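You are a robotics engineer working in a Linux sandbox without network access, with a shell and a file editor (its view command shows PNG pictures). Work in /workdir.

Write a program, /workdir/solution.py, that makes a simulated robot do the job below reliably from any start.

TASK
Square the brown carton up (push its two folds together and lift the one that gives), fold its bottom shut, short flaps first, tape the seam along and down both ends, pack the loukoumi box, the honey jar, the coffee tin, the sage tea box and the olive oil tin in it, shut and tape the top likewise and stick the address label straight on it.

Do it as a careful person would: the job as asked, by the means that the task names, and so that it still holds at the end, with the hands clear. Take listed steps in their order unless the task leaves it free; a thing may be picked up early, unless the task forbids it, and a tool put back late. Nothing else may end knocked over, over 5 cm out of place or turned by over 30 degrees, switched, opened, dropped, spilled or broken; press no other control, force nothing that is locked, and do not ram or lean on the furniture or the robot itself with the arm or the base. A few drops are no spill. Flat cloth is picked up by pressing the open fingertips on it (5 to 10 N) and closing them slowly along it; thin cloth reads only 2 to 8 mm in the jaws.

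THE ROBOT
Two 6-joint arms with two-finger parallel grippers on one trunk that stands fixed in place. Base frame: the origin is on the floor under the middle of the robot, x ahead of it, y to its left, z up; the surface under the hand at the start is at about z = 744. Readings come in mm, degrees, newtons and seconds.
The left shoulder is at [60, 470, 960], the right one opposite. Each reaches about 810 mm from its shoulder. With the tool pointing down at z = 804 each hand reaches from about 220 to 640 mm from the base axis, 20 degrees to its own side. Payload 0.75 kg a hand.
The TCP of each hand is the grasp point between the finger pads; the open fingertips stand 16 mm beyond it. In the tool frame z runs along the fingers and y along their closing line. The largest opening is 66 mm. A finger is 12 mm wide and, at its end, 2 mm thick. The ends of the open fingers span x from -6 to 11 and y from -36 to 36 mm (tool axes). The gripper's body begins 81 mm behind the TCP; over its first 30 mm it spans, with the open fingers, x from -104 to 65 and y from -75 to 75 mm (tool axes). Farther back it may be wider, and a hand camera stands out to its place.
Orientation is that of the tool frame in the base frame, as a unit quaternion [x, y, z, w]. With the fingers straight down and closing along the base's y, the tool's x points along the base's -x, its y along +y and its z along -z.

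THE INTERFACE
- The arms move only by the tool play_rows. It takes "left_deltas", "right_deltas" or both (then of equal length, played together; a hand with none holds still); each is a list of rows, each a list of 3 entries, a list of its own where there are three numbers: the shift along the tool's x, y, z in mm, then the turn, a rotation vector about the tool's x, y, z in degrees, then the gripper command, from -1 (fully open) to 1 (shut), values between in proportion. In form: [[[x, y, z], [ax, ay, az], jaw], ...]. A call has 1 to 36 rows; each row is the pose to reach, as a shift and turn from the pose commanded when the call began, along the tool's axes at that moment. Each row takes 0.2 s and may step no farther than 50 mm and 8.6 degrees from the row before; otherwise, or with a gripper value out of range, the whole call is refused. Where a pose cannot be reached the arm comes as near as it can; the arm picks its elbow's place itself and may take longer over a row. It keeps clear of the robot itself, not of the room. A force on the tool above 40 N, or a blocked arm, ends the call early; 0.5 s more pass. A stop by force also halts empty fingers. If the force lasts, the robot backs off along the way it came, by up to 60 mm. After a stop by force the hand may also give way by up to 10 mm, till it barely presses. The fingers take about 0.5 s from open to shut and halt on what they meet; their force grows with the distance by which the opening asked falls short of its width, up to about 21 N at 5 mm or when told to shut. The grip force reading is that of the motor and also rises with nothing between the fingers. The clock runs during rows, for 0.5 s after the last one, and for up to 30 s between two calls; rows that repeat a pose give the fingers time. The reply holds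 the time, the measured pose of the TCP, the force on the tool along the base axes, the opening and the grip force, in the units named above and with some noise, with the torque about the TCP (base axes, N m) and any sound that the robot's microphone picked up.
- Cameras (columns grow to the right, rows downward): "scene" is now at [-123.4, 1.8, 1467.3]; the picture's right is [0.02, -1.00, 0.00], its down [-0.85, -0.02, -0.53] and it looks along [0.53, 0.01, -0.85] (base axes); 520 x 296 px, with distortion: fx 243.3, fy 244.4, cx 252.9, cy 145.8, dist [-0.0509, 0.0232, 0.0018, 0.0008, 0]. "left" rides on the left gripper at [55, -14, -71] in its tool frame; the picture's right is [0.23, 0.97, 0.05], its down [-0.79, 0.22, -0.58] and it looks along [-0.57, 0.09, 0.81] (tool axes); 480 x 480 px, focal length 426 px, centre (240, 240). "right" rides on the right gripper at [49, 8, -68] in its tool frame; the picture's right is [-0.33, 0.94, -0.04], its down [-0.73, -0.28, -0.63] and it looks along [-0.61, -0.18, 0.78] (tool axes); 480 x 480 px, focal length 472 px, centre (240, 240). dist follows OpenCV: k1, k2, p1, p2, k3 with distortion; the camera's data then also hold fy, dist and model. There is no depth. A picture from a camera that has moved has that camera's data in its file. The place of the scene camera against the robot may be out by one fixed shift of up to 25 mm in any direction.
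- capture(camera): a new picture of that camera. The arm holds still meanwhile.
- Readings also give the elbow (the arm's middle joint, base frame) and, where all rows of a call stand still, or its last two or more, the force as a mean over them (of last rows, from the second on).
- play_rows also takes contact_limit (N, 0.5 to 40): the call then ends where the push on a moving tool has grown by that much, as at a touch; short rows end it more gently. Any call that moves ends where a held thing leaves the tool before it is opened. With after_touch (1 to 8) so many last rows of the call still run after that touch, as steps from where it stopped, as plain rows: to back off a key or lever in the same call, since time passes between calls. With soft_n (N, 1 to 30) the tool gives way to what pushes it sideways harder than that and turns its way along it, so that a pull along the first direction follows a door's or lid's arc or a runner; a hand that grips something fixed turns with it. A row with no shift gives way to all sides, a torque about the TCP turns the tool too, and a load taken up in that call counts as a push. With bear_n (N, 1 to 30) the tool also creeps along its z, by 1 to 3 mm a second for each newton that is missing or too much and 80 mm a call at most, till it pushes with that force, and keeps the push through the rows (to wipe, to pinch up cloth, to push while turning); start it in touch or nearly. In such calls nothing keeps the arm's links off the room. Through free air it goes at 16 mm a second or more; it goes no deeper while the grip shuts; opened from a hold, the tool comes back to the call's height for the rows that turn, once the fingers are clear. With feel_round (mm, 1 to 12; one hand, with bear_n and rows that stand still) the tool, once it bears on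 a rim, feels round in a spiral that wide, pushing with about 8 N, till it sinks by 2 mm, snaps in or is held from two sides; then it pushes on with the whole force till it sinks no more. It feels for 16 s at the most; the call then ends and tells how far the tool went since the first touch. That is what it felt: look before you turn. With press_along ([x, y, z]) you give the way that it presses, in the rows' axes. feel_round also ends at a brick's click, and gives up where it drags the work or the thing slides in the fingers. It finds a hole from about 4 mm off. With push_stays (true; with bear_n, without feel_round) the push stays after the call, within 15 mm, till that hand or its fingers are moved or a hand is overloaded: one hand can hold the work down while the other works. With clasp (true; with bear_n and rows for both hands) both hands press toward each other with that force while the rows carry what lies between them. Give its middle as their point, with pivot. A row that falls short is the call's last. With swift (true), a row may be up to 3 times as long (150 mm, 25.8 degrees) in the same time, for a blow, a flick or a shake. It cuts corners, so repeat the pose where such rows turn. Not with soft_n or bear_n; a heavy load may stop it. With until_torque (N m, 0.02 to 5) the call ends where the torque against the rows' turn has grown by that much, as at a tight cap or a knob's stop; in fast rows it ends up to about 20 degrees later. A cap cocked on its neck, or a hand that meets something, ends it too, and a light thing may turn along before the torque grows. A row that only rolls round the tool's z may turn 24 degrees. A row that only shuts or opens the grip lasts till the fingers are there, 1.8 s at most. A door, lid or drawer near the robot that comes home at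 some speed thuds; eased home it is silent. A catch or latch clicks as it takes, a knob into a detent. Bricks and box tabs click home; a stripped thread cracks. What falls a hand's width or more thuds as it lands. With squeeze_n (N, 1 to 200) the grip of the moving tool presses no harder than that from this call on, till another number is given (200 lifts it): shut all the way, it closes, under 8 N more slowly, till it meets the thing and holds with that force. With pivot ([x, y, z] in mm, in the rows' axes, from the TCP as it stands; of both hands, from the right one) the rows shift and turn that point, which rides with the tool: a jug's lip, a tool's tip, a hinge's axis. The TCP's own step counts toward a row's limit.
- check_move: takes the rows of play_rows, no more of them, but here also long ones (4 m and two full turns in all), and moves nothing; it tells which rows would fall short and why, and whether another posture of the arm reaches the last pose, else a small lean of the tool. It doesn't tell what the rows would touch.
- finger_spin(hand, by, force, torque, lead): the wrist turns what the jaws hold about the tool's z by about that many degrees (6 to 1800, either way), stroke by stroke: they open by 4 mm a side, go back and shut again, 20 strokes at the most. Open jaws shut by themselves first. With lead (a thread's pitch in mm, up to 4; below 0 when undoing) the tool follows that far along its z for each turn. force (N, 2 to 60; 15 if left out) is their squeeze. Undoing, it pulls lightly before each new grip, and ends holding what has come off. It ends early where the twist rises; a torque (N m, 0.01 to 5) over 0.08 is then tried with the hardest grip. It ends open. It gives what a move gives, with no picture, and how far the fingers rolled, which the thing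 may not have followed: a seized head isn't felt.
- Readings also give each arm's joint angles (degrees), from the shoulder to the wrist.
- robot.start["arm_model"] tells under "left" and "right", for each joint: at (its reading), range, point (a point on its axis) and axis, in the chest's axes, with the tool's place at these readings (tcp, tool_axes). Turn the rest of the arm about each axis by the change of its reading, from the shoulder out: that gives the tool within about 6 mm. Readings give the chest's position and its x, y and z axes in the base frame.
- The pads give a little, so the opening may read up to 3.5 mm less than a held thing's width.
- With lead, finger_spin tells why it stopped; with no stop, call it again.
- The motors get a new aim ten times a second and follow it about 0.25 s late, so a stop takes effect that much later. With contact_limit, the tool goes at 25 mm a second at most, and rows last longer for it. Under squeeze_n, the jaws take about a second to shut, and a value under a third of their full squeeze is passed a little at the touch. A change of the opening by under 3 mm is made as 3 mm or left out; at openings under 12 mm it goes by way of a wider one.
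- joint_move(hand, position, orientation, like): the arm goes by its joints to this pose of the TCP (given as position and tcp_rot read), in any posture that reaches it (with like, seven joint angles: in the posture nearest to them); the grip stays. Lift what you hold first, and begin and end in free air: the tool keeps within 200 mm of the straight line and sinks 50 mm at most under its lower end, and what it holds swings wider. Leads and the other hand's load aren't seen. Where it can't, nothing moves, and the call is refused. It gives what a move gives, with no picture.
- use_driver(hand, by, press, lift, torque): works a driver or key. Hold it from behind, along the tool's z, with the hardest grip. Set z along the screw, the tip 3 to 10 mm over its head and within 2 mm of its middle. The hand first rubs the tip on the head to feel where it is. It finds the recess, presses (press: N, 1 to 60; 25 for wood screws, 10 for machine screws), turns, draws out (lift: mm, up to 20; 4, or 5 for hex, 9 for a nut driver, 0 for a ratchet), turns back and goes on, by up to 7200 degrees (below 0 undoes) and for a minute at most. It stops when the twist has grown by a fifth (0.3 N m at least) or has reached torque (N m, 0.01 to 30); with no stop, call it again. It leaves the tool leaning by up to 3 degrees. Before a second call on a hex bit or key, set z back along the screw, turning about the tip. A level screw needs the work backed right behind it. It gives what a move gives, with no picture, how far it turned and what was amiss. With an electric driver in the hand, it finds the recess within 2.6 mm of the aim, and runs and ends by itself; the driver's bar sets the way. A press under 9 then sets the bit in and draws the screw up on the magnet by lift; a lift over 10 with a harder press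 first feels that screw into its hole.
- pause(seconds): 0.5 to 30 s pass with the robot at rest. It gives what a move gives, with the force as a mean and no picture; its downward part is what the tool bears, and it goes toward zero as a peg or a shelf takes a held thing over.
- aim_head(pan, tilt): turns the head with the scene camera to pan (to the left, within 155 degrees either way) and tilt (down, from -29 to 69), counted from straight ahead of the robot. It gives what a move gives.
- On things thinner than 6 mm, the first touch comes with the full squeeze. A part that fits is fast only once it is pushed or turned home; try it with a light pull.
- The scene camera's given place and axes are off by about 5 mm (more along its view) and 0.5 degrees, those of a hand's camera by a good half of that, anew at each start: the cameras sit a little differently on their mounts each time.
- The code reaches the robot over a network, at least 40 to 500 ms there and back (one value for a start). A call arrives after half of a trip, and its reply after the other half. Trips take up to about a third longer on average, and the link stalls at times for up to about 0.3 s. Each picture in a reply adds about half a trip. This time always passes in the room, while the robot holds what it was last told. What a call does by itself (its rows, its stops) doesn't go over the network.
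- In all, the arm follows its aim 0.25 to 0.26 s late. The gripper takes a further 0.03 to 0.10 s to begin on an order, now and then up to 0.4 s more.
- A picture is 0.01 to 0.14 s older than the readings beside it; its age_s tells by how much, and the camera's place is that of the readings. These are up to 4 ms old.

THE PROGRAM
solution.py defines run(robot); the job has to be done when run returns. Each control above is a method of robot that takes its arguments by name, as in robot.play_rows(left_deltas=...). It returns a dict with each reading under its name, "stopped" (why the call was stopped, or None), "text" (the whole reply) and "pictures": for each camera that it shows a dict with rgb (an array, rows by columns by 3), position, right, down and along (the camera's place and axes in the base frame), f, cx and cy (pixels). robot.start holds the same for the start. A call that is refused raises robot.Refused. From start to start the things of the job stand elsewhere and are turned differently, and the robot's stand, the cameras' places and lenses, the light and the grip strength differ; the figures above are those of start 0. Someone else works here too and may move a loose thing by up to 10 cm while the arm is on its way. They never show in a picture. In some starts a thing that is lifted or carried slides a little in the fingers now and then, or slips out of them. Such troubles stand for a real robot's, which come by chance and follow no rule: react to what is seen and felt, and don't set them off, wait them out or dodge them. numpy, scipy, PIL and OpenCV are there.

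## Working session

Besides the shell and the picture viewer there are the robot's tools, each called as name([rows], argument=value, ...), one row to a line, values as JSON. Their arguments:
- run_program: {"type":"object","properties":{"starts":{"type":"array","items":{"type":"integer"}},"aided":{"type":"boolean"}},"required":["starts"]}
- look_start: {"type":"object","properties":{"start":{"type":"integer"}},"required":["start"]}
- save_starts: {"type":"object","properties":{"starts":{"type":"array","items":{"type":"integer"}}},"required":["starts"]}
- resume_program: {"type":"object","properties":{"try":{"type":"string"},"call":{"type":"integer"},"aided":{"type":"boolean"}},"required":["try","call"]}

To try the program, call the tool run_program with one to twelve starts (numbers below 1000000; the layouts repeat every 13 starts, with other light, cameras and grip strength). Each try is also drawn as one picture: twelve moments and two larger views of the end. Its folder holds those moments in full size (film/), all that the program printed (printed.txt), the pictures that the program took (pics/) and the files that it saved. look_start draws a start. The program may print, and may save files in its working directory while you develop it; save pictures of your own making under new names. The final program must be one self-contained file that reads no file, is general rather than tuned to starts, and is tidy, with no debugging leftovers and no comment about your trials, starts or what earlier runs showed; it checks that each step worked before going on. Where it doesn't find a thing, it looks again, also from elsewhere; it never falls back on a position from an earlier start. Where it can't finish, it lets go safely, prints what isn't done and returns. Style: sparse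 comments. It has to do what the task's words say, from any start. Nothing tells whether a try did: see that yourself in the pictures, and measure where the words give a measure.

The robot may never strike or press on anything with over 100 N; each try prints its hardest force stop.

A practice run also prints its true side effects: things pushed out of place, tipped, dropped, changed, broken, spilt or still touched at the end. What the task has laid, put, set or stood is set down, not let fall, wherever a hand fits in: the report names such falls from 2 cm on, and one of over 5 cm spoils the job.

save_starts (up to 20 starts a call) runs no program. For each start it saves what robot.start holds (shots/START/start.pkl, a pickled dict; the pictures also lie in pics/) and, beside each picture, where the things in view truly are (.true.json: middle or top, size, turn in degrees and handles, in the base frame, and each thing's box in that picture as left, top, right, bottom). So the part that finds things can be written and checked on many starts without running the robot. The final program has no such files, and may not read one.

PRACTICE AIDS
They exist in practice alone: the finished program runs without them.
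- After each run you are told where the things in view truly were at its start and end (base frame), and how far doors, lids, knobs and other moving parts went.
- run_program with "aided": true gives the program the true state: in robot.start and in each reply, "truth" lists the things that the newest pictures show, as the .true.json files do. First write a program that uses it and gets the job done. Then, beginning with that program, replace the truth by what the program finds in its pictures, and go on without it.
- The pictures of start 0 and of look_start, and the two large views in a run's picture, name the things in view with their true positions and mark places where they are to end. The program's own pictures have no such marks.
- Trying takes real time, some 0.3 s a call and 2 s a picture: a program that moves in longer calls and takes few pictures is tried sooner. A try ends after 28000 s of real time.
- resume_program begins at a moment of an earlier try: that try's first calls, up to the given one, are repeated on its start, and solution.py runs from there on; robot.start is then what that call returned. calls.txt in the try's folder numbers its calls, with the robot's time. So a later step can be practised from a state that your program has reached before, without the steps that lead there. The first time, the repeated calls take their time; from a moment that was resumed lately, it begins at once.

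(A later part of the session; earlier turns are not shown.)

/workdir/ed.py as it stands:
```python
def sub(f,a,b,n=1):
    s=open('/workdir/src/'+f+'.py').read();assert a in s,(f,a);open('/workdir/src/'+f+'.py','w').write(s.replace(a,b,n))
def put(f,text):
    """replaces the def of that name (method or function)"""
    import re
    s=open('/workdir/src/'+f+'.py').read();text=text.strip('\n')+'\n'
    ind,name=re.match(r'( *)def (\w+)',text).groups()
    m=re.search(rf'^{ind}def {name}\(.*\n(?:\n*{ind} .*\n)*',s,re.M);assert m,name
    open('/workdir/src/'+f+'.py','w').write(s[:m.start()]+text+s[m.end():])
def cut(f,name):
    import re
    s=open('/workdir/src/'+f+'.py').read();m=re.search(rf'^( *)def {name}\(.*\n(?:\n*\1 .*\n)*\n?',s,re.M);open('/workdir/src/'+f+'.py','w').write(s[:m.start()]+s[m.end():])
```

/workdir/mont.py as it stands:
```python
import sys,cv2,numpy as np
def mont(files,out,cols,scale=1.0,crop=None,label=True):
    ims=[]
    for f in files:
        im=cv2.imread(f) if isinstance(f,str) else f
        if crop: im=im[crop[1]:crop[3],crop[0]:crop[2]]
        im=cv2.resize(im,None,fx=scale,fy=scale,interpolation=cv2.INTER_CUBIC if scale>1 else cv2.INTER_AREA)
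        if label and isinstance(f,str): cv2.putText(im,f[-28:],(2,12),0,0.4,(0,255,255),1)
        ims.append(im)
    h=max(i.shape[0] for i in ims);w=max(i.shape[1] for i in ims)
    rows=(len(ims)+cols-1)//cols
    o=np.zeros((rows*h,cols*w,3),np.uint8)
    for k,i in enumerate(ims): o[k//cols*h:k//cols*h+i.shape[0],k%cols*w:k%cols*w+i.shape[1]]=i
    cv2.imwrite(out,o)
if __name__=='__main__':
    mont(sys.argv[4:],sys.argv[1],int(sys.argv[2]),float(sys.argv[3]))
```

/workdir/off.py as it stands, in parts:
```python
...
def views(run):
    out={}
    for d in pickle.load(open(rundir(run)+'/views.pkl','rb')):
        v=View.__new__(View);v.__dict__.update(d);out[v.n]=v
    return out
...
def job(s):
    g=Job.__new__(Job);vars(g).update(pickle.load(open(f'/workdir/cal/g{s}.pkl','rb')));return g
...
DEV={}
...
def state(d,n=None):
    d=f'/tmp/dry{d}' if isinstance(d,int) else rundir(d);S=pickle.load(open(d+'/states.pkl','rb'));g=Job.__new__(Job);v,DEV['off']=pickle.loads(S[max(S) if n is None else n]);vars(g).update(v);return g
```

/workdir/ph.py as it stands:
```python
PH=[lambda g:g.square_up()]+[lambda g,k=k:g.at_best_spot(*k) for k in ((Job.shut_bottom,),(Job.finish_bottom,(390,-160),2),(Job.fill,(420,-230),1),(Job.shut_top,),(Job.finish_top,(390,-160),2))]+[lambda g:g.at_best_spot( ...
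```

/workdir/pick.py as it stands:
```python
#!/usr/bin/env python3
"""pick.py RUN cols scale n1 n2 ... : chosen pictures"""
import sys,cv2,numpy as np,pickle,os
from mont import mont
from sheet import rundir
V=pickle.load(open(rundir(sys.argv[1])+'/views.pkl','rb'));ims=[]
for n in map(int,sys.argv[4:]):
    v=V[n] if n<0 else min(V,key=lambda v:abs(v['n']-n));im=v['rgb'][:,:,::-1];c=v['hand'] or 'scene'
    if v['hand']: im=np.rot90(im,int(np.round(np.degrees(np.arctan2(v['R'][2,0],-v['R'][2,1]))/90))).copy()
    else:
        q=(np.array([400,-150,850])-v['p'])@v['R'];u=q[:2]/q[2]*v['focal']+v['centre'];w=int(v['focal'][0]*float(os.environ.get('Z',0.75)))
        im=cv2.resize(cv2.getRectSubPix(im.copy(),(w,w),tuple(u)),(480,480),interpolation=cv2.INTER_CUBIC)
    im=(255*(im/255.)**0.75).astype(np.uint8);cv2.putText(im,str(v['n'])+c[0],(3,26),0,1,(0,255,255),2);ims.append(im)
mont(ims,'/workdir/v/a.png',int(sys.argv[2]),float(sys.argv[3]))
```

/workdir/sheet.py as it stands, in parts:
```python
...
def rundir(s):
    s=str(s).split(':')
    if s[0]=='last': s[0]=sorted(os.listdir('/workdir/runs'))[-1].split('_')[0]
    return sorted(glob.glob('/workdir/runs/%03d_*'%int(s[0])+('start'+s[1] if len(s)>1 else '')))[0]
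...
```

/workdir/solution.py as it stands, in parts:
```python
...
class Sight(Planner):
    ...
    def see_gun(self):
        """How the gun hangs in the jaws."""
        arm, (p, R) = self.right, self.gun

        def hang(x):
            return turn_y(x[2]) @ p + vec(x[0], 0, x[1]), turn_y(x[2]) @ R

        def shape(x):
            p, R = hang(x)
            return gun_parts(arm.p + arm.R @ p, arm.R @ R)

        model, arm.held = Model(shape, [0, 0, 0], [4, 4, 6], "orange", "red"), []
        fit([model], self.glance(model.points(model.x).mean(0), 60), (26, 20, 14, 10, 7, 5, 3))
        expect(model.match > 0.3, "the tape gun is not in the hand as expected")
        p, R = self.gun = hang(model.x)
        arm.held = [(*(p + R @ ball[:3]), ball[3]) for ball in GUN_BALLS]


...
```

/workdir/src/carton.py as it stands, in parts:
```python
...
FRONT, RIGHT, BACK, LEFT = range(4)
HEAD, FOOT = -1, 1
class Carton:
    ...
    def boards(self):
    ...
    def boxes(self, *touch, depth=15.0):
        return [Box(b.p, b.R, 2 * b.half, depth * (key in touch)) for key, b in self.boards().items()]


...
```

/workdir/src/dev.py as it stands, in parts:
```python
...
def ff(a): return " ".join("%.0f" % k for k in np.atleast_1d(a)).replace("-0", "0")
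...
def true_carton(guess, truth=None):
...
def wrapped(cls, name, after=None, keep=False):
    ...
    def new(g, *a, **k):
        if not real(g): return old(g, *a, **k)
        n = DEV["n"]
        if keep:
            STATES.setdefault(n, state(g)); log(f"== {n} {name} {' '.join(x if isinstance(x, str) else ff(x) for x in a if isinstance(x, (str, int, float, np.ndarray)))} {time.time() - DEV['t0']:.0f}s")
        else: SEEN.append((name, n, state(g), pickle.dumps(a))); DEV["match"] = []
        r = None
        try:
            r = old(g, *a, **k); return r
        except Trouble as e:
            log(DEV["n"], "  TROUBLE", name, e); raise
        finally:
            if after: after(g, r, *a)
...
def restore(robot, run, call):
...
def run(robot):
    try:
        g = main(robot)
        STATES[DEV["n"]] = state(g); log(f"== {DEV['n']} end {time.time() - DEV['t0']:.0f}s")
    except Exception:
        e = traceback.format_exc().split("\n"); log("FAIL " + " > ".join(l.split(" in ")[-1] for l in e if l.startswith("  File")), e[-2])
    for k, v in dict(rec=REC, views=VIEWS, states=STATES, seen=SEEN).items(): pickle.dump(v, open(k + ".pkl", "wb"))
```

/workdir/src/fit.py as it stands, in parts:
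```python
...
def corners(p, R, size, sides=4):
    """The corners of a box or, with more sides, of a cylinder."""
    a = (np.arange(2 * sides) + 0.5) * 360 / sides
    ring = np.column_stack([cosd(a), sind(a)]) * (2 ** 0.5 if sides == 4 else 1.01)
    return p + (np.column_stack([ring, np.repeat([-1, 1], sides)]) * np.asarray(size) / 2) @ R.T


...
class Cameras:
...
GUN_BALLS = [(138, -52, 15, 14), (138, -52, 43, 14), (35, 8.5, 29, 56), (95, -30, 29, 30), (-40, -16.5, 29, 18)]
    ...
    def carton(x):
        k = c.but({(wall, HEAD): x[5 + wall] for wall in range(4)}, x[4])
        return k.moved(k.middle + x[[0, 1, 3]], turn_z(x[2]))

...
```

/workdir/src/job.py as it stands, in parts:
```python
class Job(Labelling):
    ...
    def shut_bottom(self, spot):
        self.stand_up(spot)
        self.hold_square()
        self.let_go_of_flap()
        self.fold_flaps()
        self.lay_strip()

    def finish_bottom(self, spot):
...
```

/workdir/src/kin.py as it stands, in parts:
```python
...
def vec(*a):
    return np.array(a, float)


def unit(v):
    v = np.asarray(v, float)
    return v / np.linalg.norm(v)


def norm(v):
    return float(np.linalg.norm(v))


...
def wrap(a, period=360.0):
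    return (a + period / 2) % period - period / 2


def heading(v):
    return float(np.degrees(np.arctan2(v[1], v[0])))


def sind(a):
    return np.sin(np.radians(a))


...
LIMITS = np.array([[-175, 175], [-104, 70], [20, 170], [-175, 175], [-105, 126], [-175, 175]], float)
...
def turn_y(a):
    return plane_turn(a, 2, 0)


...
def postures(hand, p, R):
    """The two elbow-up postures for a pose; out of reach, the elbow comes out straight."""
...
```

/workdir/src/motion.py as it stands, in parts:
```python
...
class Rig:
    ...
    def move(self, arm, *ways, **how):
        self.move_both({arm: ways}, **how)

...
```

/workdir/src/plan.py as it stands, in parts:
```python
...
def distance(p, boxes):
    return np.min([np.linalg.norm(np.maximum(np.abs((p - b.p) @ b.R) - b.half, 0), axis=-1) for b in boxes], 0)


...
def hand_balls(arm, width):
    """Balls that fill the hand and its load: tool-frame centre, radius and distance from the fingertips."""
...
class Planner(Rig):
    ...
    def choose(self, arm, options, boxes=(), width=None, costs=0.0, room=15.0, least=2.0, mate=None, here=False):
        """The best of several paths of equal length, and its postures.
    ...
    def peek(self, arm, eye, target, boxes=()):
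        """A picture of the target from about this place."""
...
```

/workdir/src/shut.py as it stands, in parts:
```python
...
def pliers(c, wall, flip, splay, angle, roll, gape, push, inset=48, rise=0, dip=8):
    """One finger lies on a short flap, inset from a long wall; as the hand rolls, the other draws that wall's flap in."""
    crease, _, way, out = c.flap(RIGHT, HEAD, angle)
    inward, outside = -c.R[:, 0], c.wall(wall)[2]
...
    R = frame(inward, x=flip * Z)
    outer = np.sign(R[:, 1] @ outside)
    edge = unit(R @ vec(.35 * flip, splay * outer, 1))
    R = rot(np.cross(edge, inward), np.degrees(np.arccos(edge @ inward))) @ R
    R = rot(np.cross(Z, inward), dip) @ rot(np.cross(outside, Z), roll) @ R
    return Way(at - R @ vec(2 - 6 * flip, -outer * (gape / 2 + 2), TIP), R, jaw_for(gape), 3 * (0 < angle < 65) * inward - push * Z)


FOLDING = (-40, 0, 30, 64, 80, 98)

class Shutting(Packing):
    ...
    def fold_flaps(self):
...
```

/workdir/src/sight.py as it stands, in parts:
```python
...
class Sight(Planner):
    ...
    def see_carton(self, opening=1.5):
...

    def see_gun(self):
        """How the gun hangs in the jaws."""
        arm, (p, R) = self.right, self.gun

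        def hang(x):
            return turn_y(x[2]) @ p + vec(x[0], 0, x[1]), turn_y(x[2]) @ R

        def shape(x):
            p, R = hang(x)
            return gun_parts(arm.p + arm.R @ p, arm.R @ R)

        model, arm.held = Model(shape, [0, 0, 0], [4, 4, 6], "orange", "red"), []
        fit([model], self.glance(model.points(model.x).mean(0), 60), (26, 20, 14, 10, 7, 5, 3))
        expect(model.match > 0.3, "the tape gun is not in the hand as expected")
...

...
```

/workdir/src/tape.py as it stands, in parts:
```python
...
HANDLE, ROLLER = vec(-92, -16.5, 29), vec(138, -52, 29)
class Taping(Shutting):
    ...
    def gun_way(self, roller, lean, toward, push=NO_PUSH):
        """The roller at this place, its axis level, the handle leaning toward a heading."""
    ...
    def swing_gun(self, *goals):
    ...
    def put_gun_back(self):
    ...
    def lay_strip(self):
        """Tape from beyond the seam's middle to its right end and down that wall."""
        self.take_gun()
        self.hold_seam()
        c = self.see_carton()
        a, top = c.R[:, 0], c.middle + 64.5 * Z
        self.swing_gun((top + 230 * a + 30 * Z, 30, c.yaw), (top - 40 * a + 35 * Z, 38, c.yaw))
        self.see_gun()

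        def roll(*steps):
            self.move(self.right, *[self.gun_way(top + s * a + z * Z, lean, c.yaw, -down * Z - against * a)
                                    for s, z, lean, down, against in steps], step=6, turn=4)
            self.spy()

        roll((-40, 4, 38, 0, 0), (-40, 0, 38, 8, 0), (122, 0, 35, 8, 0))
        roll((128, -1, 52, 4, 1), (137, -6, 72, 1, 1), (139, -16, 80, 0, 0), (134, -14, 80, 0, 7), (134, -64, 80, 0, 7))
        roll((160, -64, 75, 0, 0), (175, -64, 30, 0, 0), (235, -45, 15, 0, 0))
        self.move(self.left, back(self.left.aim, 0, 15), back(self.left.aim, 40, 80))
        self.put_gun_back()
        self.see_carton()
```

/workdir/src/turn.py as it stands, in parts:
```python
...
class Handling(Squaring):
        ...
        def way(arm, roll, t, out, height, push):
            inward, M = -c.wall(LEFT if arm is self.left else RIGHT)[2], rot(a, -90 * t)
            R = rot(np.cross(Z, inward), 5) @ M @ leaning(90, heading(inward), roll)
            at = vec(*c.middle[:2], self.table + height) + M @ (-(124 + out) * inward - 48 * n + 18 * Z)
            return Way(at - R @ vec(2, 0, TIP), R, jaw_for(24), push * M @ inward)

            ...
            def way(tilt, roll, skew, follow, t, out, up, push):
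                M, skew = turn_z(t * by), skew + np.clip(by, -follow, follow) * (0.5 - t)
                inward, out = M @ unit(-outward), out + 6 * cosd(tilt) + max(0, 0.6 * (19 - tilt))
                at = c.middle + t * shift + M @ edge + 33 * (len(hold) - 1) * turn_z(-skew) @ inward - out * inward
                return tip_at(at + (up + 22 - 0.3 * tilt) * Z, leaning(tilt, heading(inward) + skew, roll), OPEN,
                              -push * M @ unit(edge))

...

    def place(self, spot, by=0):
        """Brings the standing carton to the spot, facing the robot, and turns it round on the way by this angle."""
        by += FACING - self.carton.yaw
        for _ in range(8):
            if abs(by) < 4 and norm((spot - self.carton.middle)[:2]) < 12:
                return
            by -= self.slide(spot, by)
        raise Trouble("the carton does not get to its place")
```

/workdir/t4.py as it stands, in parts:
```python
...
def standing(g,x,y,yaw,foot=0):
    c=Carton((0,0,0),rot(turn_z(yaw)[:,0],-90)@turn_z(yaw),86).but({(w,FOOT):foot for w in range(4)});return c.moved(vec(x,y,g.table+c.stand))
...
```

```bash
cd /workdir && ./lg | tail -12 | grep ' r p' | cut -c1-120; cat > t7.py <<'E'
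from t4 import *
g=job(4);arm=g.right
def path(c,hang):
    R=turn_y(hang)@np.column_stack([Z,Y,-X]);g.gun=-R@HANDLE,R;a,top=c.R[:,0],c.middle+64.5*Z
    W=[g.gun_way(top+s*a+z*Z,l,c.yaw) for s,z,l in ((230,30,30),(-40,35,38),(122,0,35),(137,-6,72),(139,-16,80),(134,-64,80),(160,-64,75),(175,-64,30),(235,-45,15))]
    q=postures('right',np.array([w.p for w in W]),np.array([w.R for w in W]))[0];m=np.minimum(q-LIMITS[:,0],LIMITS[:,1]-q);return '%3.0f w%d j%d'%(m.min(),*np.unravel_index(m.argmin(),m.shape))
for foot in (0,90):
 for x in (360,410,460):
  print(x,' | '.join(' '.join(path(standing(g,x,y,yaw,foot),4) for yaw in (-84,-92,-100)) for y in (-130,-170,-210,-250)))
E
python3 t7.py
```

```text
129 r p [321 -633 1007] e [0 -1 -0.7] [-0.4 0 -0.1] q [-31 -9 111 -2 80 -45] F [-7 4 -9] w 21.8
360  16 w0 j4  20 w0 j4  22 w0 j4 |  13 w0 j4  16 w0 j4  17 w0 j4 |   9 w4 j4  12 w0 j4  14 w0 j4 |   4 w4 j4   9 w4 j4  11 w0 j4
410  15 w0 j4  20 w0 j4  24 w0 j4 |  11 w0 j4  17 w0 j4  20 w0 j4 |   7 w0 j4  13 w0 j4  17 w0 j4 |   3 w0 j4   9 w0 j4  13 w0 j4
460  10 w0 j4  19 w0 j4  25 w0 j4 |   6 w0 j4  15 w0 j4  21 w0 j4 |   0 w0 j4  12 w0 j4  18 w0 j4 |  -9 w0 j2   7 w0 j4  14 w0 j4
360  24 w4 j4  29 w4 j4  32 w3 j2 |  20 w4 j4  25 w4 j4  29 w4 j4 |  15 w4 j4  20 w4 j4  25 w4 j4 |  10 w4 j4  16 w4 j4  21 w4 j4
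410  23 w4 j4  28 w4 j4  33 w4 j4 |  18 w4 j4  24 w4 j4  29 w4 j4 |  14 w4 j4  20 w4 j4  25 w4 j4 |   9 w4 j4  15 w4 j4  21 w4 j4
460  19 w5 j1  27 w5 j1  33 w4 j4 |  16 w5 j1  24 w4 j4  30 w4 j4 |  12 w4 j4  19 w4 j4  26 w4 j4 |   7 w4 j4  15 w4 j4  21 w4 j4
```

```bash
cd /workdir && cat >> off.py <<'E'
def seen(run,n=10**6):
    S=[s for s in pickle.load(open(rundir(run)+'/seen.pkl','rb')) if s[1]<n][-1]
    g=Job.__new__(Job);d,DEV['off']=pickle.loads(S[2]);vars(g).update(d);return g
E
python3 - <<'E'
from t4 import *
g=seen('last');c=g.carton;a,top=c.R[:,0],c.middle+64.5*Z
def mv(arm,*W,**k):
    q=postures('right',np.array([w.p for w in W]),np.array([w.R for w in W]))[0];print(' | '.join(map(ff,q)))
g.move=mv;print(g.right.trim[:6])
g.swing_gun((top + 230 * a + 30 * Z, 30, c.yaw), (top - 40 * a + 35 * Z, 38, c.yaw))
g.swing_gun((top + 190 * a + 20 * Z, 10, c.yaw), (top - 40 * a + 35 * Z, 38, c.yaw))
g.swing_gun((top + 190 * a + 20 * Z-50*X, 20, c.yaw), (top - 40 * a + 35 * Z, 38, c.yaw))
E
```

```text
[-0.4  0.3 -0.4  1.7 -1.3  3. ]
-27 -3 96 3 93 -36 | -25 2 84 9 103 -32 | -23 7 72 15 113 -27 | -21 12 60 23 121 -19 | -19 19 46 33 128 -8 | -14 14 54 34 122 -5 | -8 10 60 36 117 0 | -2 8 64 37 112 4 | 5 7 67 38 107 9 | 11 7 68 39 102 14
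-21 -6 100 0 90 -31 | -13 -5 92 3 97 -22 | -6 -2 82 5 105 -13 | 1 3 68 8 112 -3 | 7 12 50 12 121 6 | 7 11 51 18 119 10 | 8 10 54 24 116 12 | 9 9 58 29 112 14 | 10 8 63 34 107 14 | 11 7 68 39 102 14
-24 -7 100 2 91 -34 | -19 -6 93 6 99 -27 | -14 -5 86 10 106 -20 | -10 -3 77 16 112 -12 | -5 0 68 21 117 -2 | -2 1 68 26 115 2 | 2 2 68 29 113 6 | 5 4 68 33 109 9 | 8 5 68 36 106 12 | 11 7 68 39 102 14
```

```bash
cd /workdir && python3 - <<'E'
from ed import *
put('tape','''
    def swing_gun(self, roller, lean):
        """Brings the roller over the carton with the gun hanging all the way."""
        (p, R), aim, c = self.gun, self.right.aim, self.carton
        nose, _, axis = (aim.R @ R).T
        go = unit(np.cross(axis, Z))
        now = np.r_[aim.p + aim.R @ (p + R @ ROLLER), np.degrees(np.arctan2(-nose @ go, -nose[2])), heading(go)]
        goal = np.r_[roller, lean, now[4] + wrap(c.yaw - now[4])]
        vias = [goal + np.r_[c.R @ vec(s, 10, n), -less, 0] for s, n, less in product((170, 230), (0, -50, -100), (10, 25))]
        options = [[self.gun_way(g[:3], *g[3:]) for g in (*np.linspace(now, via, 6)[1:], *np.linspace(via, goal, 6)[1:])]
                   for via in vias]
        ways, _ = self.choose(self.right, options, c.boxes(), least=-8, here=True)
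        self.move(self.right, *ways, step=18, turn=4, free=True)
''')
sub('tape','self.swing_gun((top + 230 * a + 30 * Z, 30, c.yaw), (top - 40 * a + 35 * Z, 38, c.yaw))','self.swing_gun(top - 40 * a + 35 * Z, 38)')
sub('turn','def place(self, spot, by=0):','def place(self, spot, by=0, slack=12):')
sub('turn','if abs(by) < 4 and norm((spot - self.carton.middle)[:2]) < 12:','if abs(by) < 2 + slack / 6 and norm((spot - self.carton.middle)[:2]) < slack:')
sub('job','''        self.fold_flaps()
        self.lay_strip()''','''        self.fold_flaps()
        self.place(spot, slack=45)
        self.lay_strip()''',2)
sub('job','''    def see_gun(self):
        pass

    spy = see_gun''','''    def see_gun(self):
        self.hang_gun(*self.gun)

    def spy(self):
        pass''')
sub('sight','''        p, R = self.gun = hang(model.x)
        arm.held = [(*(p + R @ ball[:3]), ball[3]) for ball in GUN_BALLS]''','''        self.hang_gun(*hang(model.x))

    def hang_gun(self, p, R):
        self.gun, self.right.held = (p, R), [(*(p + R @ ball[:3]), ball[3]) for ball in GUN_BALLS]''')
E
cat > e2.py <<'E'
def main(robot):
    g=restore(robot,'085_start4',122)
    g.lay_strip()
    for f in PH[2:]: f(g)
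    return g
E
./mk e2.py; python3 dry.py 4
```

```text
4 == 385 end 56s
```

resume_program(try="runs/085_start4", call=122, aided=true)

```text
start 4: the program ran to its end; ended at 944 s after 253 calls; force stops 1, the hardest at 42 N; side effects: gift carton left top is still touched; gift carton right top is still touched; gift carton back top is still touched; picture: runs/086_start4/film.png
truly, at the start (base frame, mm): brown carton middle [390.0, -136.0, 732.0], turned -97.0 degrees; loukoumi box middle [420.0, 97.0, 747.0], turned -3.0 degrees; brown carton inside top [346.0, -131.0, 814.0], turned -97.0 degrees; honey jar middle [545.0, 193.0, 764.0], turned -148.0 degrees; coffee tin middle [626.0, 147.0, 769.0], turned 13.0 degrees; sage tea box middle [335.0, 221.0, 766.0], turned -85.0 degrees; olive oil tin middle [404.0, 190.0, 769.0], turned 115.0 degrees; address label middle [553.0, 41.0, 806.0], turned -103.0 degrees; brown carton left bottom flap middle [308.0, -86.0, 739.0], turned to 0.0 degrees (shut 90.0, open 0.0); brown carton front bottom flap middle [299.0, -126.0, 732.0], turned to 0.0 degrees (shut 90.0, open 0.0); brown carton left wall middle [395.0, -96.0, 739.0], turned to 2.0 degrees (shut 90.0, open 0.0); label feeder middle [578.0, 36.0, 768.0], turned -103.0 degrees; brown carton back bottom flap middle [281.0, -284.0, 742.0], turned to 0.0 degrees (shut 90.0, open 0.0); brown carton left top flap middle [482.0, -107.0, 739.0], turned to 0.0 degrees (shut 90.0, open 0.0); brown carton back wall middle [372.0, -295.0, 742.0], turned to 178.0 degrees (shut 90.0, open 0.0); brown carton front top flap middle [481.0, -147.0, 732.0], turned to 0.0 degrees (shut 90.0, open 0.0)
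truly, at the end (base frame, mm): brown carton middle [306.0, -205.0, 783.0], turned 86.0 degrees; honey jar middle [358.0, -136.0, 771.0], turned 178.0 degrees; coffee tin middle [349.0, -217.0, 772.0], turned -29.0 degrees; sage tea box middle [425.0, -233.0, 771.0], turned 177.0 degrees; olive oil tin middle [428.0, -155.0, 776.0], turned 28.0 degrees; address label middle [553.0, 41.0, 806.0], turned -103.0 degrees; brown carton right wall middle [397.0, -87.0, 783.0], turned to 87.8 degrees (shut 90.0, open 0.0); brown carton right top flap middle [395.0, -127.0, 823.0], turned to 99.1 degrees (shut 90.0, open 0.0); brown carton back top flap middle [470.0, -212.0, 874.0], turned to -0.9 degrees (shut 90.0, open 0.0); brown carton left top flap middle [380.0, -292.0, 845.0], turned to 67.9 degrees (shut 90.0, open 0.0); brown carton right bottom flap middle [395.0, -128.0, 736.0], turned to 89.9 degrees (shut 90.0, open 0.0); brown carton back wall middle [469.0, -212.0, 783.0], turned to 92.2 degrees (shut 90.0, open 0.0); brown carton front top flap middle [307.0, -205.0, 874.0], turned to 1.1 degrees (shut 90.0, open 0.0); brown carton front bottom flap middle [346.0, -208.0, 732.0], turned to 90.2 degrees (shut 90.0, open 0.0); label feeder middle [578.0, 36.0, 768.0], turned -103.0 degrees; leaflet middle [767.0, -180.0, 863.0], turned -88.0 degrees
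truly, parts that move: brown carton left bottom flap turns from 90 (shut) to 0 (open) degrees: 0 at the start, 0 to 118.2 on the way, 89.9 at the end; brown carton front bottom flap turns from 90 (shut) to 0 (open) degrees: 0 at the start, -1.4 to 90.3 on the way, 90.2 at the end; brown carton left wall turns from 90 (shut) to 0 (open) degrees: 2 at the start, 2 to 91.4 on the way, 87.8 at the end; brown carton back bottom flap turns from 90 (shut) to 0 (open) degrees: 0 at the start, 0 to 90.3 on the way, 90.2 at the end; brown carton left top flap turns from 90 (shut) to 0 (open) degrees: 0 at the start, 0 to 67.9 on the way, 67.9 at the end; brown carton back wall turns from 90 (shut) to 0 (open) degrees: 178 at the start, 88.6 to 178 on the way, 92.2 at the end; brown carton front top flap turns from 90 (shut) to 0 (open) degrees: 0 at the start, 0 to 1.9 on the way, 1.1 at the end; brown carton right bottom flap turns from 90 (shut) to 0 (open) degrees: -0 at the start, -0 to 99.6 on the way, 89.9 at the end
```

```bash
cd /workdir; sed -i "s/| cut -c1-170/| grep -v -e TROUBLE.*Trouble -e '== .*at_best' | cut -c1-150/" lc; sed -i 's/" > ".join(l.split(" in ")\[-1\] for l in e if l.startswith("  File"))/" > ".join(k for k in (l.split(" in ")[-1] for l in e if l.startswith("  File")) if k not in "run main <lambda> new at_best_spot dev_play dev_check move_both <genexpr> dev_choose dev_travel".split())/; s/log(DEV\["n"\], "  TROUBLE", name, e); raise/DEV.get("last") is e or log(DEV["n"], "  TROUBLE", name, e); DEV["last"] = e; raise/' src/dev.py; ./lc
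```

```text
== 122 lay_strip 64s
 T 123 red tape gun 408 -598 761 0.86/100 None
 G 131 -16 -36 237 0.52/118 true -10 -35 239
 C 135 (410 -196 864) y-84 t0 o88 H[90 90 90 90] 0.80/260 err (0 -1 0) y-0.1 o0 H[0 nan 0 0]
 G 138 -14 -36 239 0.41/148 true -9 -34 239
139 !! rip, rip, rip, rip, rip
 spy 140 (410 -195 864) y-84 t0 o88 H[90 nan 90 90] roller s 118 z 0 o -6 lean 35 F -4 4 16 | -9 3 -4
142 !! rip
 spy 143 (411 -194 864) y-84 t0 o88 H[90 nan 90 90] roller s 131 z -9 o -5 lean 90 F -4 4 16 | 2 -13 14
144 !! rip, snap
 spy 146 (411 -194 864) y-84 t0 o88 H[90 nan 90 90] roller s 263 z -46 o -3 lean 9 F -4 4 16 | 3 0 -9
 T 152 red tape gun 408 -598 761 0.76/99 err -4 -1 0 tilt 0
 C 154 (411 -193 864) y-83 t0 o88 H[90 90 90 90] 0.79/353 err (0 -2 0) y-0.0 o-0 H[0 nan 0 0]
== 154 finish_bottom 390 -150 763 175s
== 154 slide 390 -150 763 171 175s
 C 161 (392 -150 864) y-33 t0 o88 H[90 90 90 90] 0.78/437 err (-1 -1 0) y-0.0 o0 H[0 0 0 0]
== 161 slide 390 -150 763 121 199s
 C 167 (392 -148 864) y-172 t0 o88 H[90 90 90 90] 0.82/419 err (-2 0 0) y-0.0 o0 H[0 0 0 0]
== 167 slide 390 -150 763 80 213s
 C 174 (394 -146 864) y-122 t0 o88 H[90 90 90 90] 0.83/415 err (-2 -1 0) y-0.1 o-0 H[0 0 0 0]
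== 174 slide 390 -150 763 30 229s
 C 180 (391 -147 864) y-94 t0 o88 H[90 90 90 90] 0.76/473 err (0 0 0) y-0.4 o0 H[0 0 0 0]
== 180 lay_strip 241s
 T 181 red tape gun 408 -598 761 0.78/80 None
 G 189 -12 -36 241 0.67/118 true -9 -35 242
 C 193 (395 -148 864) y-93 t0 o89 H[90 90 90 90] 0.80/263 err (1 0 0) y-0.4 o1 H[0 0 0 0]
 G 196 -6 -36 241 0.38/143 true -7 -34 242
197 !! rip, rip, rip, rip, rip
 spy 198 (393 -148 864) y-93 t0 o88 H[90 nan 90 90] roller s 114 z 1 o 3 lean 37 F 0 0 16 | -1 1 -3
 spy 201 (394 -141 864) y-93 t0 o88 H[90 nan 90 90] roller s 131 z -8 o 5 lean 90 F 0 0 16 | -1 -12 12
202 !! rip, snap
 spy 204 (394 -140 864) y-93 t0 o88 H[90 nan 90 90] roller s 266 z -47 o 10 lean 9 F 0 0 16 | -7 0 -11
 T 210 red tape gun 408 -598 761 0.82/98 err -6 -3 0 tilt 0
 C 212 (393 -140 864) y-93 t0 o88 H[90 90 90 90] 0.78/373 err (0 0 0) y0.2 o-0 H[0 0 0 0]
== 212 lay_over 338s
 C 219 (393 -142 816) y-93 t0 o93 H[1 1 0 0] 0.81/318 err (-1 0 0) y-0.1 o1 H[0 1 0 0]
== 219 fill 415 -225 763 365s
== 219 stand_up 415 -225 763 365s
 C 229 (418 -225 785) y-92 t0 o93 H[1 1 1 1] 0.82/266 err (0 -1 -1) y-0.4 o1 H[0 1 0 1]
 C 233 (418 -226 785) y-92 t0 o93 H[1 2 2 1] 0.76/358 err (1 -2 0) y0.2 o1 H[-1 2 1 1]
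== 233 pack loukoumi box 398s
 T 234 loukoumi box 424 101 750 0.85/50 err 0 0 1 tilt 0
== 234 bring_near 399s
 conf 238 1 1 0 0.96/87 true 0 0 -1
 T 248 loukoumi box 365 50 750 0.79/54 err 1 -1 1 tilt 0
 conf 250 -1 1 0 0.96/74 true -1 1 -1
 C 260 (419 -225 785) y-91 t0 o93 H[0 2 2 2] 0.76/297 err (1 -2 0) y0.4 o0 H[-1 2 1 2]
 in lou(22 10) y-49 t3 z1
== 260 make_room 455s
 C 265 (420 -237 785) y-93 t0 o93 H[0 2 3 2] 0.72/290 err (0 -1 0) y0.1 o1 H[-1 2 2 2]
 in lou(78 7) y-89 t0 z5
== 265 pack honey jar 469s
 T 266 honey jar 548 197 766 0.82/36 err 1 0 0 tilt 0
== 266 bring_near 470s
 conf 269 1 -1 0 0.96/66 true -1 0 0
 T 279 honey jar 340 0 766 0.62/39 err 1 -1 0 tilt 0
 conf 281 -2 2 0 0.83/15 true -1 1 0
 C 290 (421 -237 785) y-93 t0 o93 H[0 2 3 3] 0.82/240 err (1 -1 0) y-0.2 o1 H[-1 2 2 3]
 in lou(78 7) y-89 t0 z5 hon(-71 -35) y-88 t0 z5
== 290 pack coffee tin 518s
 T 291 coffee tin 629 152 771 0.66/38 err 0 0 0 tilt 0
== 291 bring_near 519s
 conf 294 2 0 0 0.86/54 true 0 0 0
 T 304 coffee tin 340 0 771 0.87/43 err 0 -1 0 tilt 0
 conf 306 0 2 0 0.93/37 true 0 1 0
 C 315 (421 -237 785) y-93 t0 o93 H[-1 1 4 4] 0.84/251 err (1 -1 0) y0.1 o1 H[-2 1 3 4]
 in lou(78 7) y-89 t0 z5 cof(11 -38) y65 t0 z1
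== 315 pack sage tea box 574s
 T 316 sage tea box 337 225 768 0.83/50 err 0 1 0 tilt 0
== 316 bring_near 574s
 conf 319 0 1 0 0.95/59 true 0 -1 0
 T 329 sage tea box 340 0 768 0.82/47 err 0 5 0 tilt 0
 conf 331 0 -4 0 0.91/43 true 0 -5 0
 C 340 (421 -237 785) y-93 t0 o93 H[-1 1 4 4] 0.79/270 err (1 -1 0) y-0.1 o1 H[-2 1 3 4]
 in lou(78 7) y-89 t0 z5 sag(22 39) y-89 t6 z1
== 340 pack olive oil tin 631s
 T 341 olive oil tin 407 194 770 0.94/44 err 0 1 -1 tilt 0
== 341 bring_near 632s
 conf 344 1 -2 0 0.94/68 true 0 -1 1
 T 354 olive oil tin 340 0 770 0.87/43 err 0 1 -1 tilt 0
 conf 356 1 1 0 0.93/39 true 0 -1 1
 C 365 (421 -237 785) y-93 t0 o93 H[-1 2 4 5] 0.78/263 err (1 -1 0) y0.1 o1 H[-2 2 3 5]
 in lou(78 7) y-89 t0 z5 sag(22 39) y-89 t6 z1 oli(-56 37) y-58 t0 z5
== 365 shut_top 390 -200 763 681s
== 365 slide 390 -200 763 1 681s
 C 371 (394 -200 785) y-95 t0 o93 H[-1 1 3 4] 0.72/395 err (0 -1 0) y-0.5 o1 H[-2 1 2 4]
== 371 fold_flaps 703s
375 !! stopped in row 22 (right hand): the force on the tool passed its limit at 42 N (the readings are from after the stop); the commanded pose is no
375 TROUBLE fold_flaps the arm was stopped: stopped in row 22 (right hand): the force on the tool passed its limit at 42 N (the readings are from afte
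375 TROUBLE shut_top the arm was stopped: stopped in row 22 (right hand): the force on the tool passed its limit at 42 N (the readings are from after 
375 TROUBLE at_best_spot the arm was stopped: stopped in row 22 (right hand): the force on the tool passed its limit at 42 N (the readings are from af
FAIL run > main > <lambda> > new > at_best_spot > new > shut_top > new > fold_flaps > fold_long_flap > move_both > dev_play > play > dev_check > check
```

```bash
cd /workdir && ./lg | sed -n '/== 371/,$p' | grep -v -e pic -e TROU -e '!!' -e FAIL| cut -c1-150; ./lg | grep -E '^(139|141|142|144) r'; cp runs/086_start4/film/11* v/e.png; python3 pick.py 086 4 0.62 143 160 161 166 167 173 174 179; python3 -c "
import cv2,numpy as np
a=cv2.imread('v/a.png');e=cv2.imread('v/e.png');e=cv2.resize(e[70:230,160:560],(a.shape[1],int(160*a.shape[1]/400)),interpolation=cv2.INTER_CUBIC);cv2.imwrite('v/a.png',np.vstack([a,(255*(e/255.)**.7).astype('uint8')]))"
```

```text
== 371 fold_flaps 703s
 chose r 0 of 6 score -4.2 gap 51.5 tilt 42 toward 116 [11 26 111 45 66 68]
372 r p [461 -391 929] e [0.9 0.7 2.3] [0.3 -0.6 -0.1] q [-6 24 92 35 88 57] F [12 -1 -2] w 66.0
373 r p [449 -364 891] e [-0.3 0.1 -1.2] [0.2 -0.1 0.1] q [-2 26 97 37 81 55] F [1 0 3] w 66.0
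 chose l 7 of 30 score -1.5 gap 9.3 tilt 38 toward -85 [56 47 73 35 31 35]
374 l p [371 10 873] e [3.5 0.6 1.8] [-0 -0.2 0.1] q [48 29 94 45 32 18] F [8 -9 -4] w 66.0
375 r p [458 -261 874] e [5.2 19 33.2] [0.1 -1.2 -0.1] q [5 34 98 61 78 41] F [1 -1 3] w 66.0
375 l p [367 -80 820] e [8 4.6 2.5] [-0 0.6 1.6] q [55 46 73 37 31 32] F [-3 3 0] w 66.0
139 r p [428 -424 1142] e [1.1 1.6 -2.4] [-0.6 -0.3 0.7] q [-9 7 73 33 111 -10] F [-9 3 -4] w 21.8
141 r p [440 -561 994] e [-0.1 0.3 0.2] [-0.3 -0.2 0.1] q [-35 36 80 55 122 -43] F [-9 7 -3] w 21.8
142 r p [438 -564 955] e [-1.7 -5.8 14.2] [2.9 -1.5 -0.9] q [-36 41 82 55 120 -50] F [2 -13 14] w 23.1
144 r p [432 -461 1094] e [1.8 -2.5 -0.3] [-0.1 -0.3 -0.5] q [-12 6 80 24 104 -17] F [3 -1 -9] w 22.8
```

View /workdir/v/a.png

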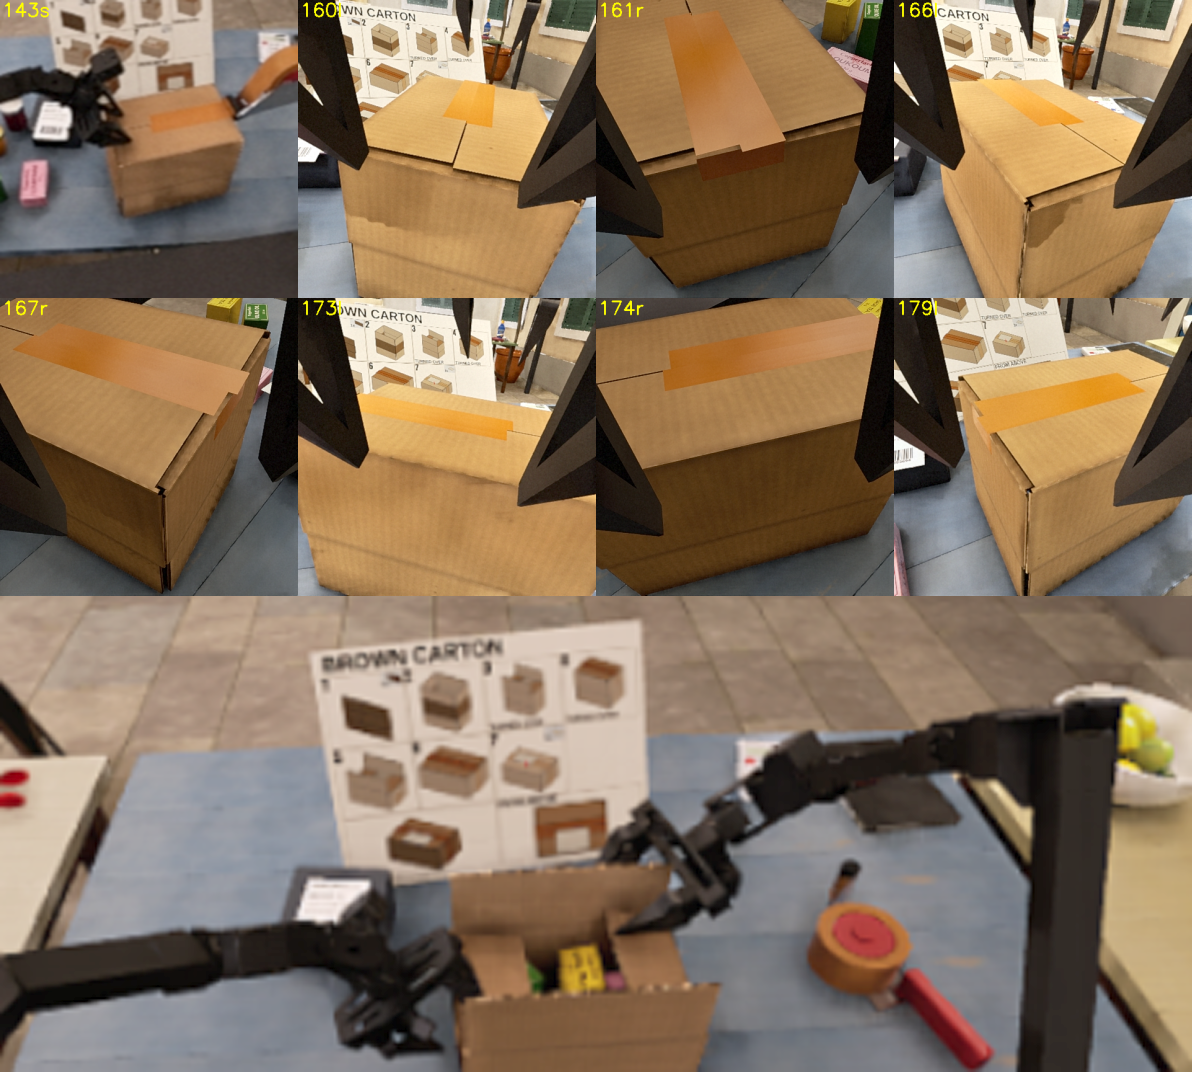

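```bash
cd /workdir && cat > t7.py <<'E'
from t4 import *
g=state('086',371);c=g.carton;arm=g.right
for k,f in enumerate(FOLDING):
    w=pliers(c,BACK,1,.4,f,10,66,0,48,0,min(8+0.3*(98-f),29));B=hand_balls(arm,66);P=w.p+B[:,:3]@w.R.T;L=(P-c.middle)@c.R
    d=distance(P,[c.boards()[BACK,HEAD]])-B[:,3]
    print(f,'tips',ff(L[0]),'|',ff(L[1]),'min %.0f ball'%d.min(),d.argmin(),ff(L[d.argmin()]),'pads',ff((w.p+w.R@vec(0,33,-45)-c.middle)@c.R),'|',ff((w.p+w.R@vec(0,-33,-45)-c.middle)@c.R))
print(ff((corners(*(lambda b:(b.p,b.R,2*b.half))(c.boards()[BACK,HEAD]))-c.middle)@c.R[:,2]))
R=pickle.load(open(rundir('086')+'/rec.pkl','rb'))[-1]['right'];L=(R['p']+B[:,:3]@R['R'].T-c.middle)@c.R;print([ff(L[i]) for i in (0,1,12,13,24,25)])
V=views('086');t=true_carton(c,V[max(V)].truth);print(ff((corners(*(lambda b:(b.p,b.R,2*b.half))(t.boards()[BACK,HEAD]))-c.middle)@c.R[:,2]))
E
python3 t7.py; for r in runs/0[4-7]*; do grep -h 'roller s 1[23]' $r/log.txt 2>/dev/null | sed "s|.*roller|${r:5:3}|" | tail -2; done | tail -12
```

```text
-40 tips 164 -97 35 | 139 -92 99 min 24 ball 3 132 -98 96 pads 173 -139 115 | 197 -144 53
0 tips 122 -114 33 | 97 -108 97 min 12 ball 3 90 -115 94 pads 131 -155 112 | 155 -161 51
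30 tips 89 -106 31 | 64 -101 95 min 10 ball 3 57 -108 93 pads 99 -147 111 | 122 -152 49
64 tips 64 -78 30 | 39 -77 94 min 7 ball 40 122 -151 77 pads 81 -117 110 | 105 -117 48
80 tips 67 -59 30 | 42 -61 94 min 4 ball 40 130 -127 77 pads 87 -97 110 | 111 -96 48
98 tips 76 -43 31 | 51 -47 94 min -2 ball 52 109 -141 89 pads 99 -79 110 | 123 -75 49
76 76 80 80 80 80 84 84
['56 -76 34', '31 -81 98', '80 -83 37', '51 -89 111', '117 -94 40', '81 -101 132']
78 80 81 79 82 84 85 83
063 s 132 z -8 o 4 lean 83 22.0 [  1. -11.   6.] 
063 s 133 z -8 o 7 lean 88 23.6 [-7. -8. 11.] 
064 s 136 z -58 o -1 lean 75 23.2 [-5. -0.  0.] rip
064 s 137 z -81 o 0 lean 75 23.2 [-5.  0.  0.] snap, rip
```

```bash
cd /workdir && python3 - <<'E'
from ed import *
sub('shut','''    at = crease + (80 - inset) * np.sign(c.across @ outside) * c.across + np.interp(angle, (60, 98), (66, 45)) * way + 2 * out + rise * Z
''','''    yields = c.stand > 100 and 0 < angle < 70
    radius = min(66, (43 + 14 * yields) / max(sind(angle), 0.1))
    at = crease + (80 - inset) * np.sign(c.across @ outside) * c.across + radius * way + 2 * out + rise * Z
''')
sub('shut','3 * (0 < angle < 65) * inward','3 * yields * inward')
sub('shut','FOLDING = (-40, 0, 30,','FOLDING = (-40, 0, 36,')
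sub('tape','(137, -6, 72, 1, 1), (139, -16, 80, 0, 0), (134, -14, 80, 0, 7), (134, -64, 80, 0, 7))','(137, -8, 72, 1, 1), (139, -28, 80, 1, 0), (134, -28, 80, 1, 6), (134, -68, 80, 1, 6))')
sub('tape','''        self.put_gun_back()
        self.see_carton()''','''        self.put_gun_back()
        self.peek(self.right, top + 290 * a + 110 * Z, top + 80 * a - 20 * Z, c.boxes())
        self.see_carton()''')
E
cat > e2.py <<'E'
def main(robot):
    g=restore(robot,'085_start4',122)
    old=g.see_gun
    def sg():
        old();DEV['slow']=4*(g.left.aim.p[2]<960)
    g.see_gun=sg;pg=g.put_gun_back
    g.put_gun_back=lambda:(DEV.update(slow=0),pg())
    global state
    state=lambda g:b''
    g.lay_strip()
    return g
E
./mk e2.py; python3 dry.py 4
```

```text
4 == 171 end 1s
```

resume_program(try="runs/085_start4", call=122, aided=true)

```text
start 4: the program ran to its end; ended at 399 s after 95 calls; force stops 0; side effects: none; picture: runs/087_start4/film.png
truly, at the start (base frame, mm): brown carton middle [390.0, -136.0, 732.0], turned -97.0 degrees; loukoumi box middle [420.0, 97.0, 747.0], turned -3.0 degrees; brown carton inside top [346.0, -131.0, 814.0], turned -97.0 degrees; honey jar middle [545.0, 193.0, 764.0], turned -148.0 degrees; coffee tin middle [626.0, 147.0, 769.0], turned 13.0 degrees; sage tea box middle [335.0, 221.0, 766.0], turned -85.0 degrees; olive oil tin middle [404.0, 190.0, 769.0], turned 115.0 degrees; address label middle [553.0, 41.0, 806.0], turned -103.0 degrees; brown carton left bottom flap middle [308.0, -86.0, 739.0], turned to 0.0 degrees (shut 90.0, open 0.0); brown carton front bottom flap middle [299.0, -126.0, 732.0], turned to 0.0 degrees (shut 90.0, open 0.0); brown carton left wall middle [395.0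, -96.0, 739.0], turned to 2.0 degrees (shut 90.0, open 0.0); label feeder middle [578.0, 36.0, 768.0], turned -103.0 degrees; brown carton back bottom flap middle [281.0, -284.0, 742.0], turned to 0.0 degrees (shut 90.0, open 0.0); brown carton left top flap middle [482.0, -107.0, 739.0], turned to 0.0 degrees (shut 90.0, open 0.0); brown carton back wall middle [372.0, -295.0, 742.0], turned to 178.0 degrees (shut 90.0, open 0.0); brown carton front top flap middle [481.0, -147.0, 732.0], turned to 0.0 degrees (shut 90.0, open 0.0)
truly, at the end (base frame, mm): brown carton middle [323.0, -202.0, 862.0], turned -84.0 degrees; loukoumi box middle [420.0, 97.0, 747.0], turned -3.0 degrees; brown carton inside top [404.0, -194.0, 906.0], turned -84.0 degrees; honey jar middle [545.0, 193.0, 764.0], turned -148.0 degrees; coffee tin middle [626.0, 147.0, 769.0], turned 13.0 degrees; sage tea box middle [335.0, 221.0, 766.0], turned -85.0 degrees; olive oil tin middle [404.0, 190.0, 769.0], turned 115.0 degrees; address label middle [553.0, 41.0, 806.0], turned -103.0 degrees; brown carton left bottom flap middle [395.0, -116.0, 909.0], turned to 90.0 degrees (shut 90.0, open 0.0); brown carton right bottom flap middle [415.0, -277.0, 909.0], turned to 90.0 degrees (shut 90.0, open 0.0); brown carton right wall middle [418.0, -318.0, 862.0], turned to 87.9 degrees (shut 90.0, open 0.0); brown carton left wall middle [392.0, -75.0, 862.0], turned to 87.9 degrees (shut 90.0, open 0.0); brown carton front bottom flap middle [364.0, -198.0, 912.0], turned to 90.3 degrees (shut 90.0, open 0.0); brown carton back bottom flap middle [446.0, -195.0, 912.0], turned to 90.3 degrees (shut 90.0, open 0.0); brown carton back wall middle [486.0, -191.0, 862.0], turned to 92.1 degrees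 (shut 90.0, open 0.0); brown carton right top flap middle [417.0, -318.0, 774.0], turned to 0.0 degrees (shut 90.0, open 0.0)
truly, parts that move: brown carton left bottom flap turns from 90 (shut) to 0 (open) degrees: 0 at the start, 0 to 90 on the way, 90 at the end; brown carton front bottom flap turns from 90 (shut) to 0 (open) degrees: 0 at the start, 0 to 90.3 on the way, 90.3 at the end; brown carton left wall turns from 90 (shut) to 0 (open) degrees: 2 at the start, 2 to 88.3 on the way, 87.9 at the end; brown carton back bottom flap turns from 90 (shut) to 0 (open) degrees: 0 at the start, 0 to 90.3 on the way, 90.3 at the end; brown carton left top flap turns from 90 (shut) to 0 (open) degrees: 0 at the start, 0 to 0 on the way, -0 at the end; brown carton back wall turns from 90 (shut) to 0 (open) degrees: 178 at the start, 91.7 to 178 on the way, 92.1 at the end; brown carton front top flap turns from 90 (shut) to 0 (open) degrees: 0 at the start, 0 to 0.6 on the way, 0.6 at the end; brown carton right bottom flap turns from 90 (shut) to 0 (open) degrees: 88.5 at the start, 88.5 to 90 on the way, 90 at the end
```

```bash
cd /workdir && ./lc | sed -E 's/spy.*roller//; s/F [^|]*\|/F/' | tr '\n' ';' | cut -c200-2000; python3 pick.py last 2 1 -1 -2
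```

```text
]; G 138 -12 -36 238 0.38/150 true -9 -34 238;  s -43 z 14 o -7 lean 38 F 14 3 2;141 !! rip;  s -40 z 1 o -6 lean 38 F 8 2 4;  s -27 z 1 o -7 lean 39 F 5 2 3;145 !! rip;  s -2 z 1 o -6 lean 38 F -2 0 -3;147 !! rip;  s 23 z 1 o -4 lean 38 F -8 0 -4;149 !! rip;  s 48 z 1 o -6 lean 37 F -8 2 -5;151 !! rip;  s 73 z 1 o -5 lean 37 F -8 3 -3;153 !! rip;  s 95 z 0 o -5 lean 37 F -10 2 -3;155 !! rip;  s 116 z 1 o -5 lean 36 F -10 3 -5;  s 116 z 1 o -5 lean 36 F -10 3 -5;  s 116 z 1 o -4 lean 42 F 1 0 6;  s 117 z 1 o -2 lean 47 F 2 -1 3;  s 118 z 2 o -4 lean 52 F 2 -1 0;  s 123 z 1 o -2 lean 57 F 1 -1 0;  s 125 z -0 o -2 lean 62 F 0 0 2;  s 129 z -4 o -2 lean 67 F 0 0 0;  s 134 z -8 o -2 lean 70 F -10 7 -6;  s 135 z -14 o -1 lean 75 F 0 0 -2;  s 137 z -24 o -1 lean 78 F -4 3 -2;176 !! rip;  s 136 z -32 o -2 lean 79 F 11 -14 -8;178 !! rip;  s 137 z -57 o -1 lean 78 F 0 -5 0;  s 136 z -74 o 0 lean 78 F -2 -4 0;  s 136 z -74 o 0 lean 78 F -2 -4 0;  s 154 z -73 o -1 lean 73 F 2 -1 -11;  s 160 z -75 o 1 lean 68 F 13 -9 -9;  s 159 z -81 o 2 lean 62 F 12 -8 -8;  s 158 z -82 o 1 lean 56 F 13 -7 -5;  s 163 z -83 o -0 lean 49 F 12 -7 -5;  s 166 z -82 o -2 lean 43 F 3 -2 -8;  s 173 z -77 o 2 lean 37 F 4 -1 -7;  s 182 z -72 o 1 lean 30 F 4 -2 -8;  s 205 z -61 o 0 lean 23 F 3 -2 -9;201 !! snap;  s 245 z -45 o 2 lean 13 F 3 0 -9;  s 246 z -44 o 2 lean 12 F 3 0 -9;  s 249 z -44 o -1 lean 12 F 2 -1 -9;  s 249 z -44 o -1 lean 12 F 1 0 -9; T 212 red tape gun 408 -598 761 0.78/96 err 2 0 0 tilt 0; C 217 (409 -194 864) y-84 t0 o88 H[90 90 90 90] 0.80/478 err (-1 -1 0) y-0.2 o-0 H[0 0 0 0];== 217 end 145s;
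```

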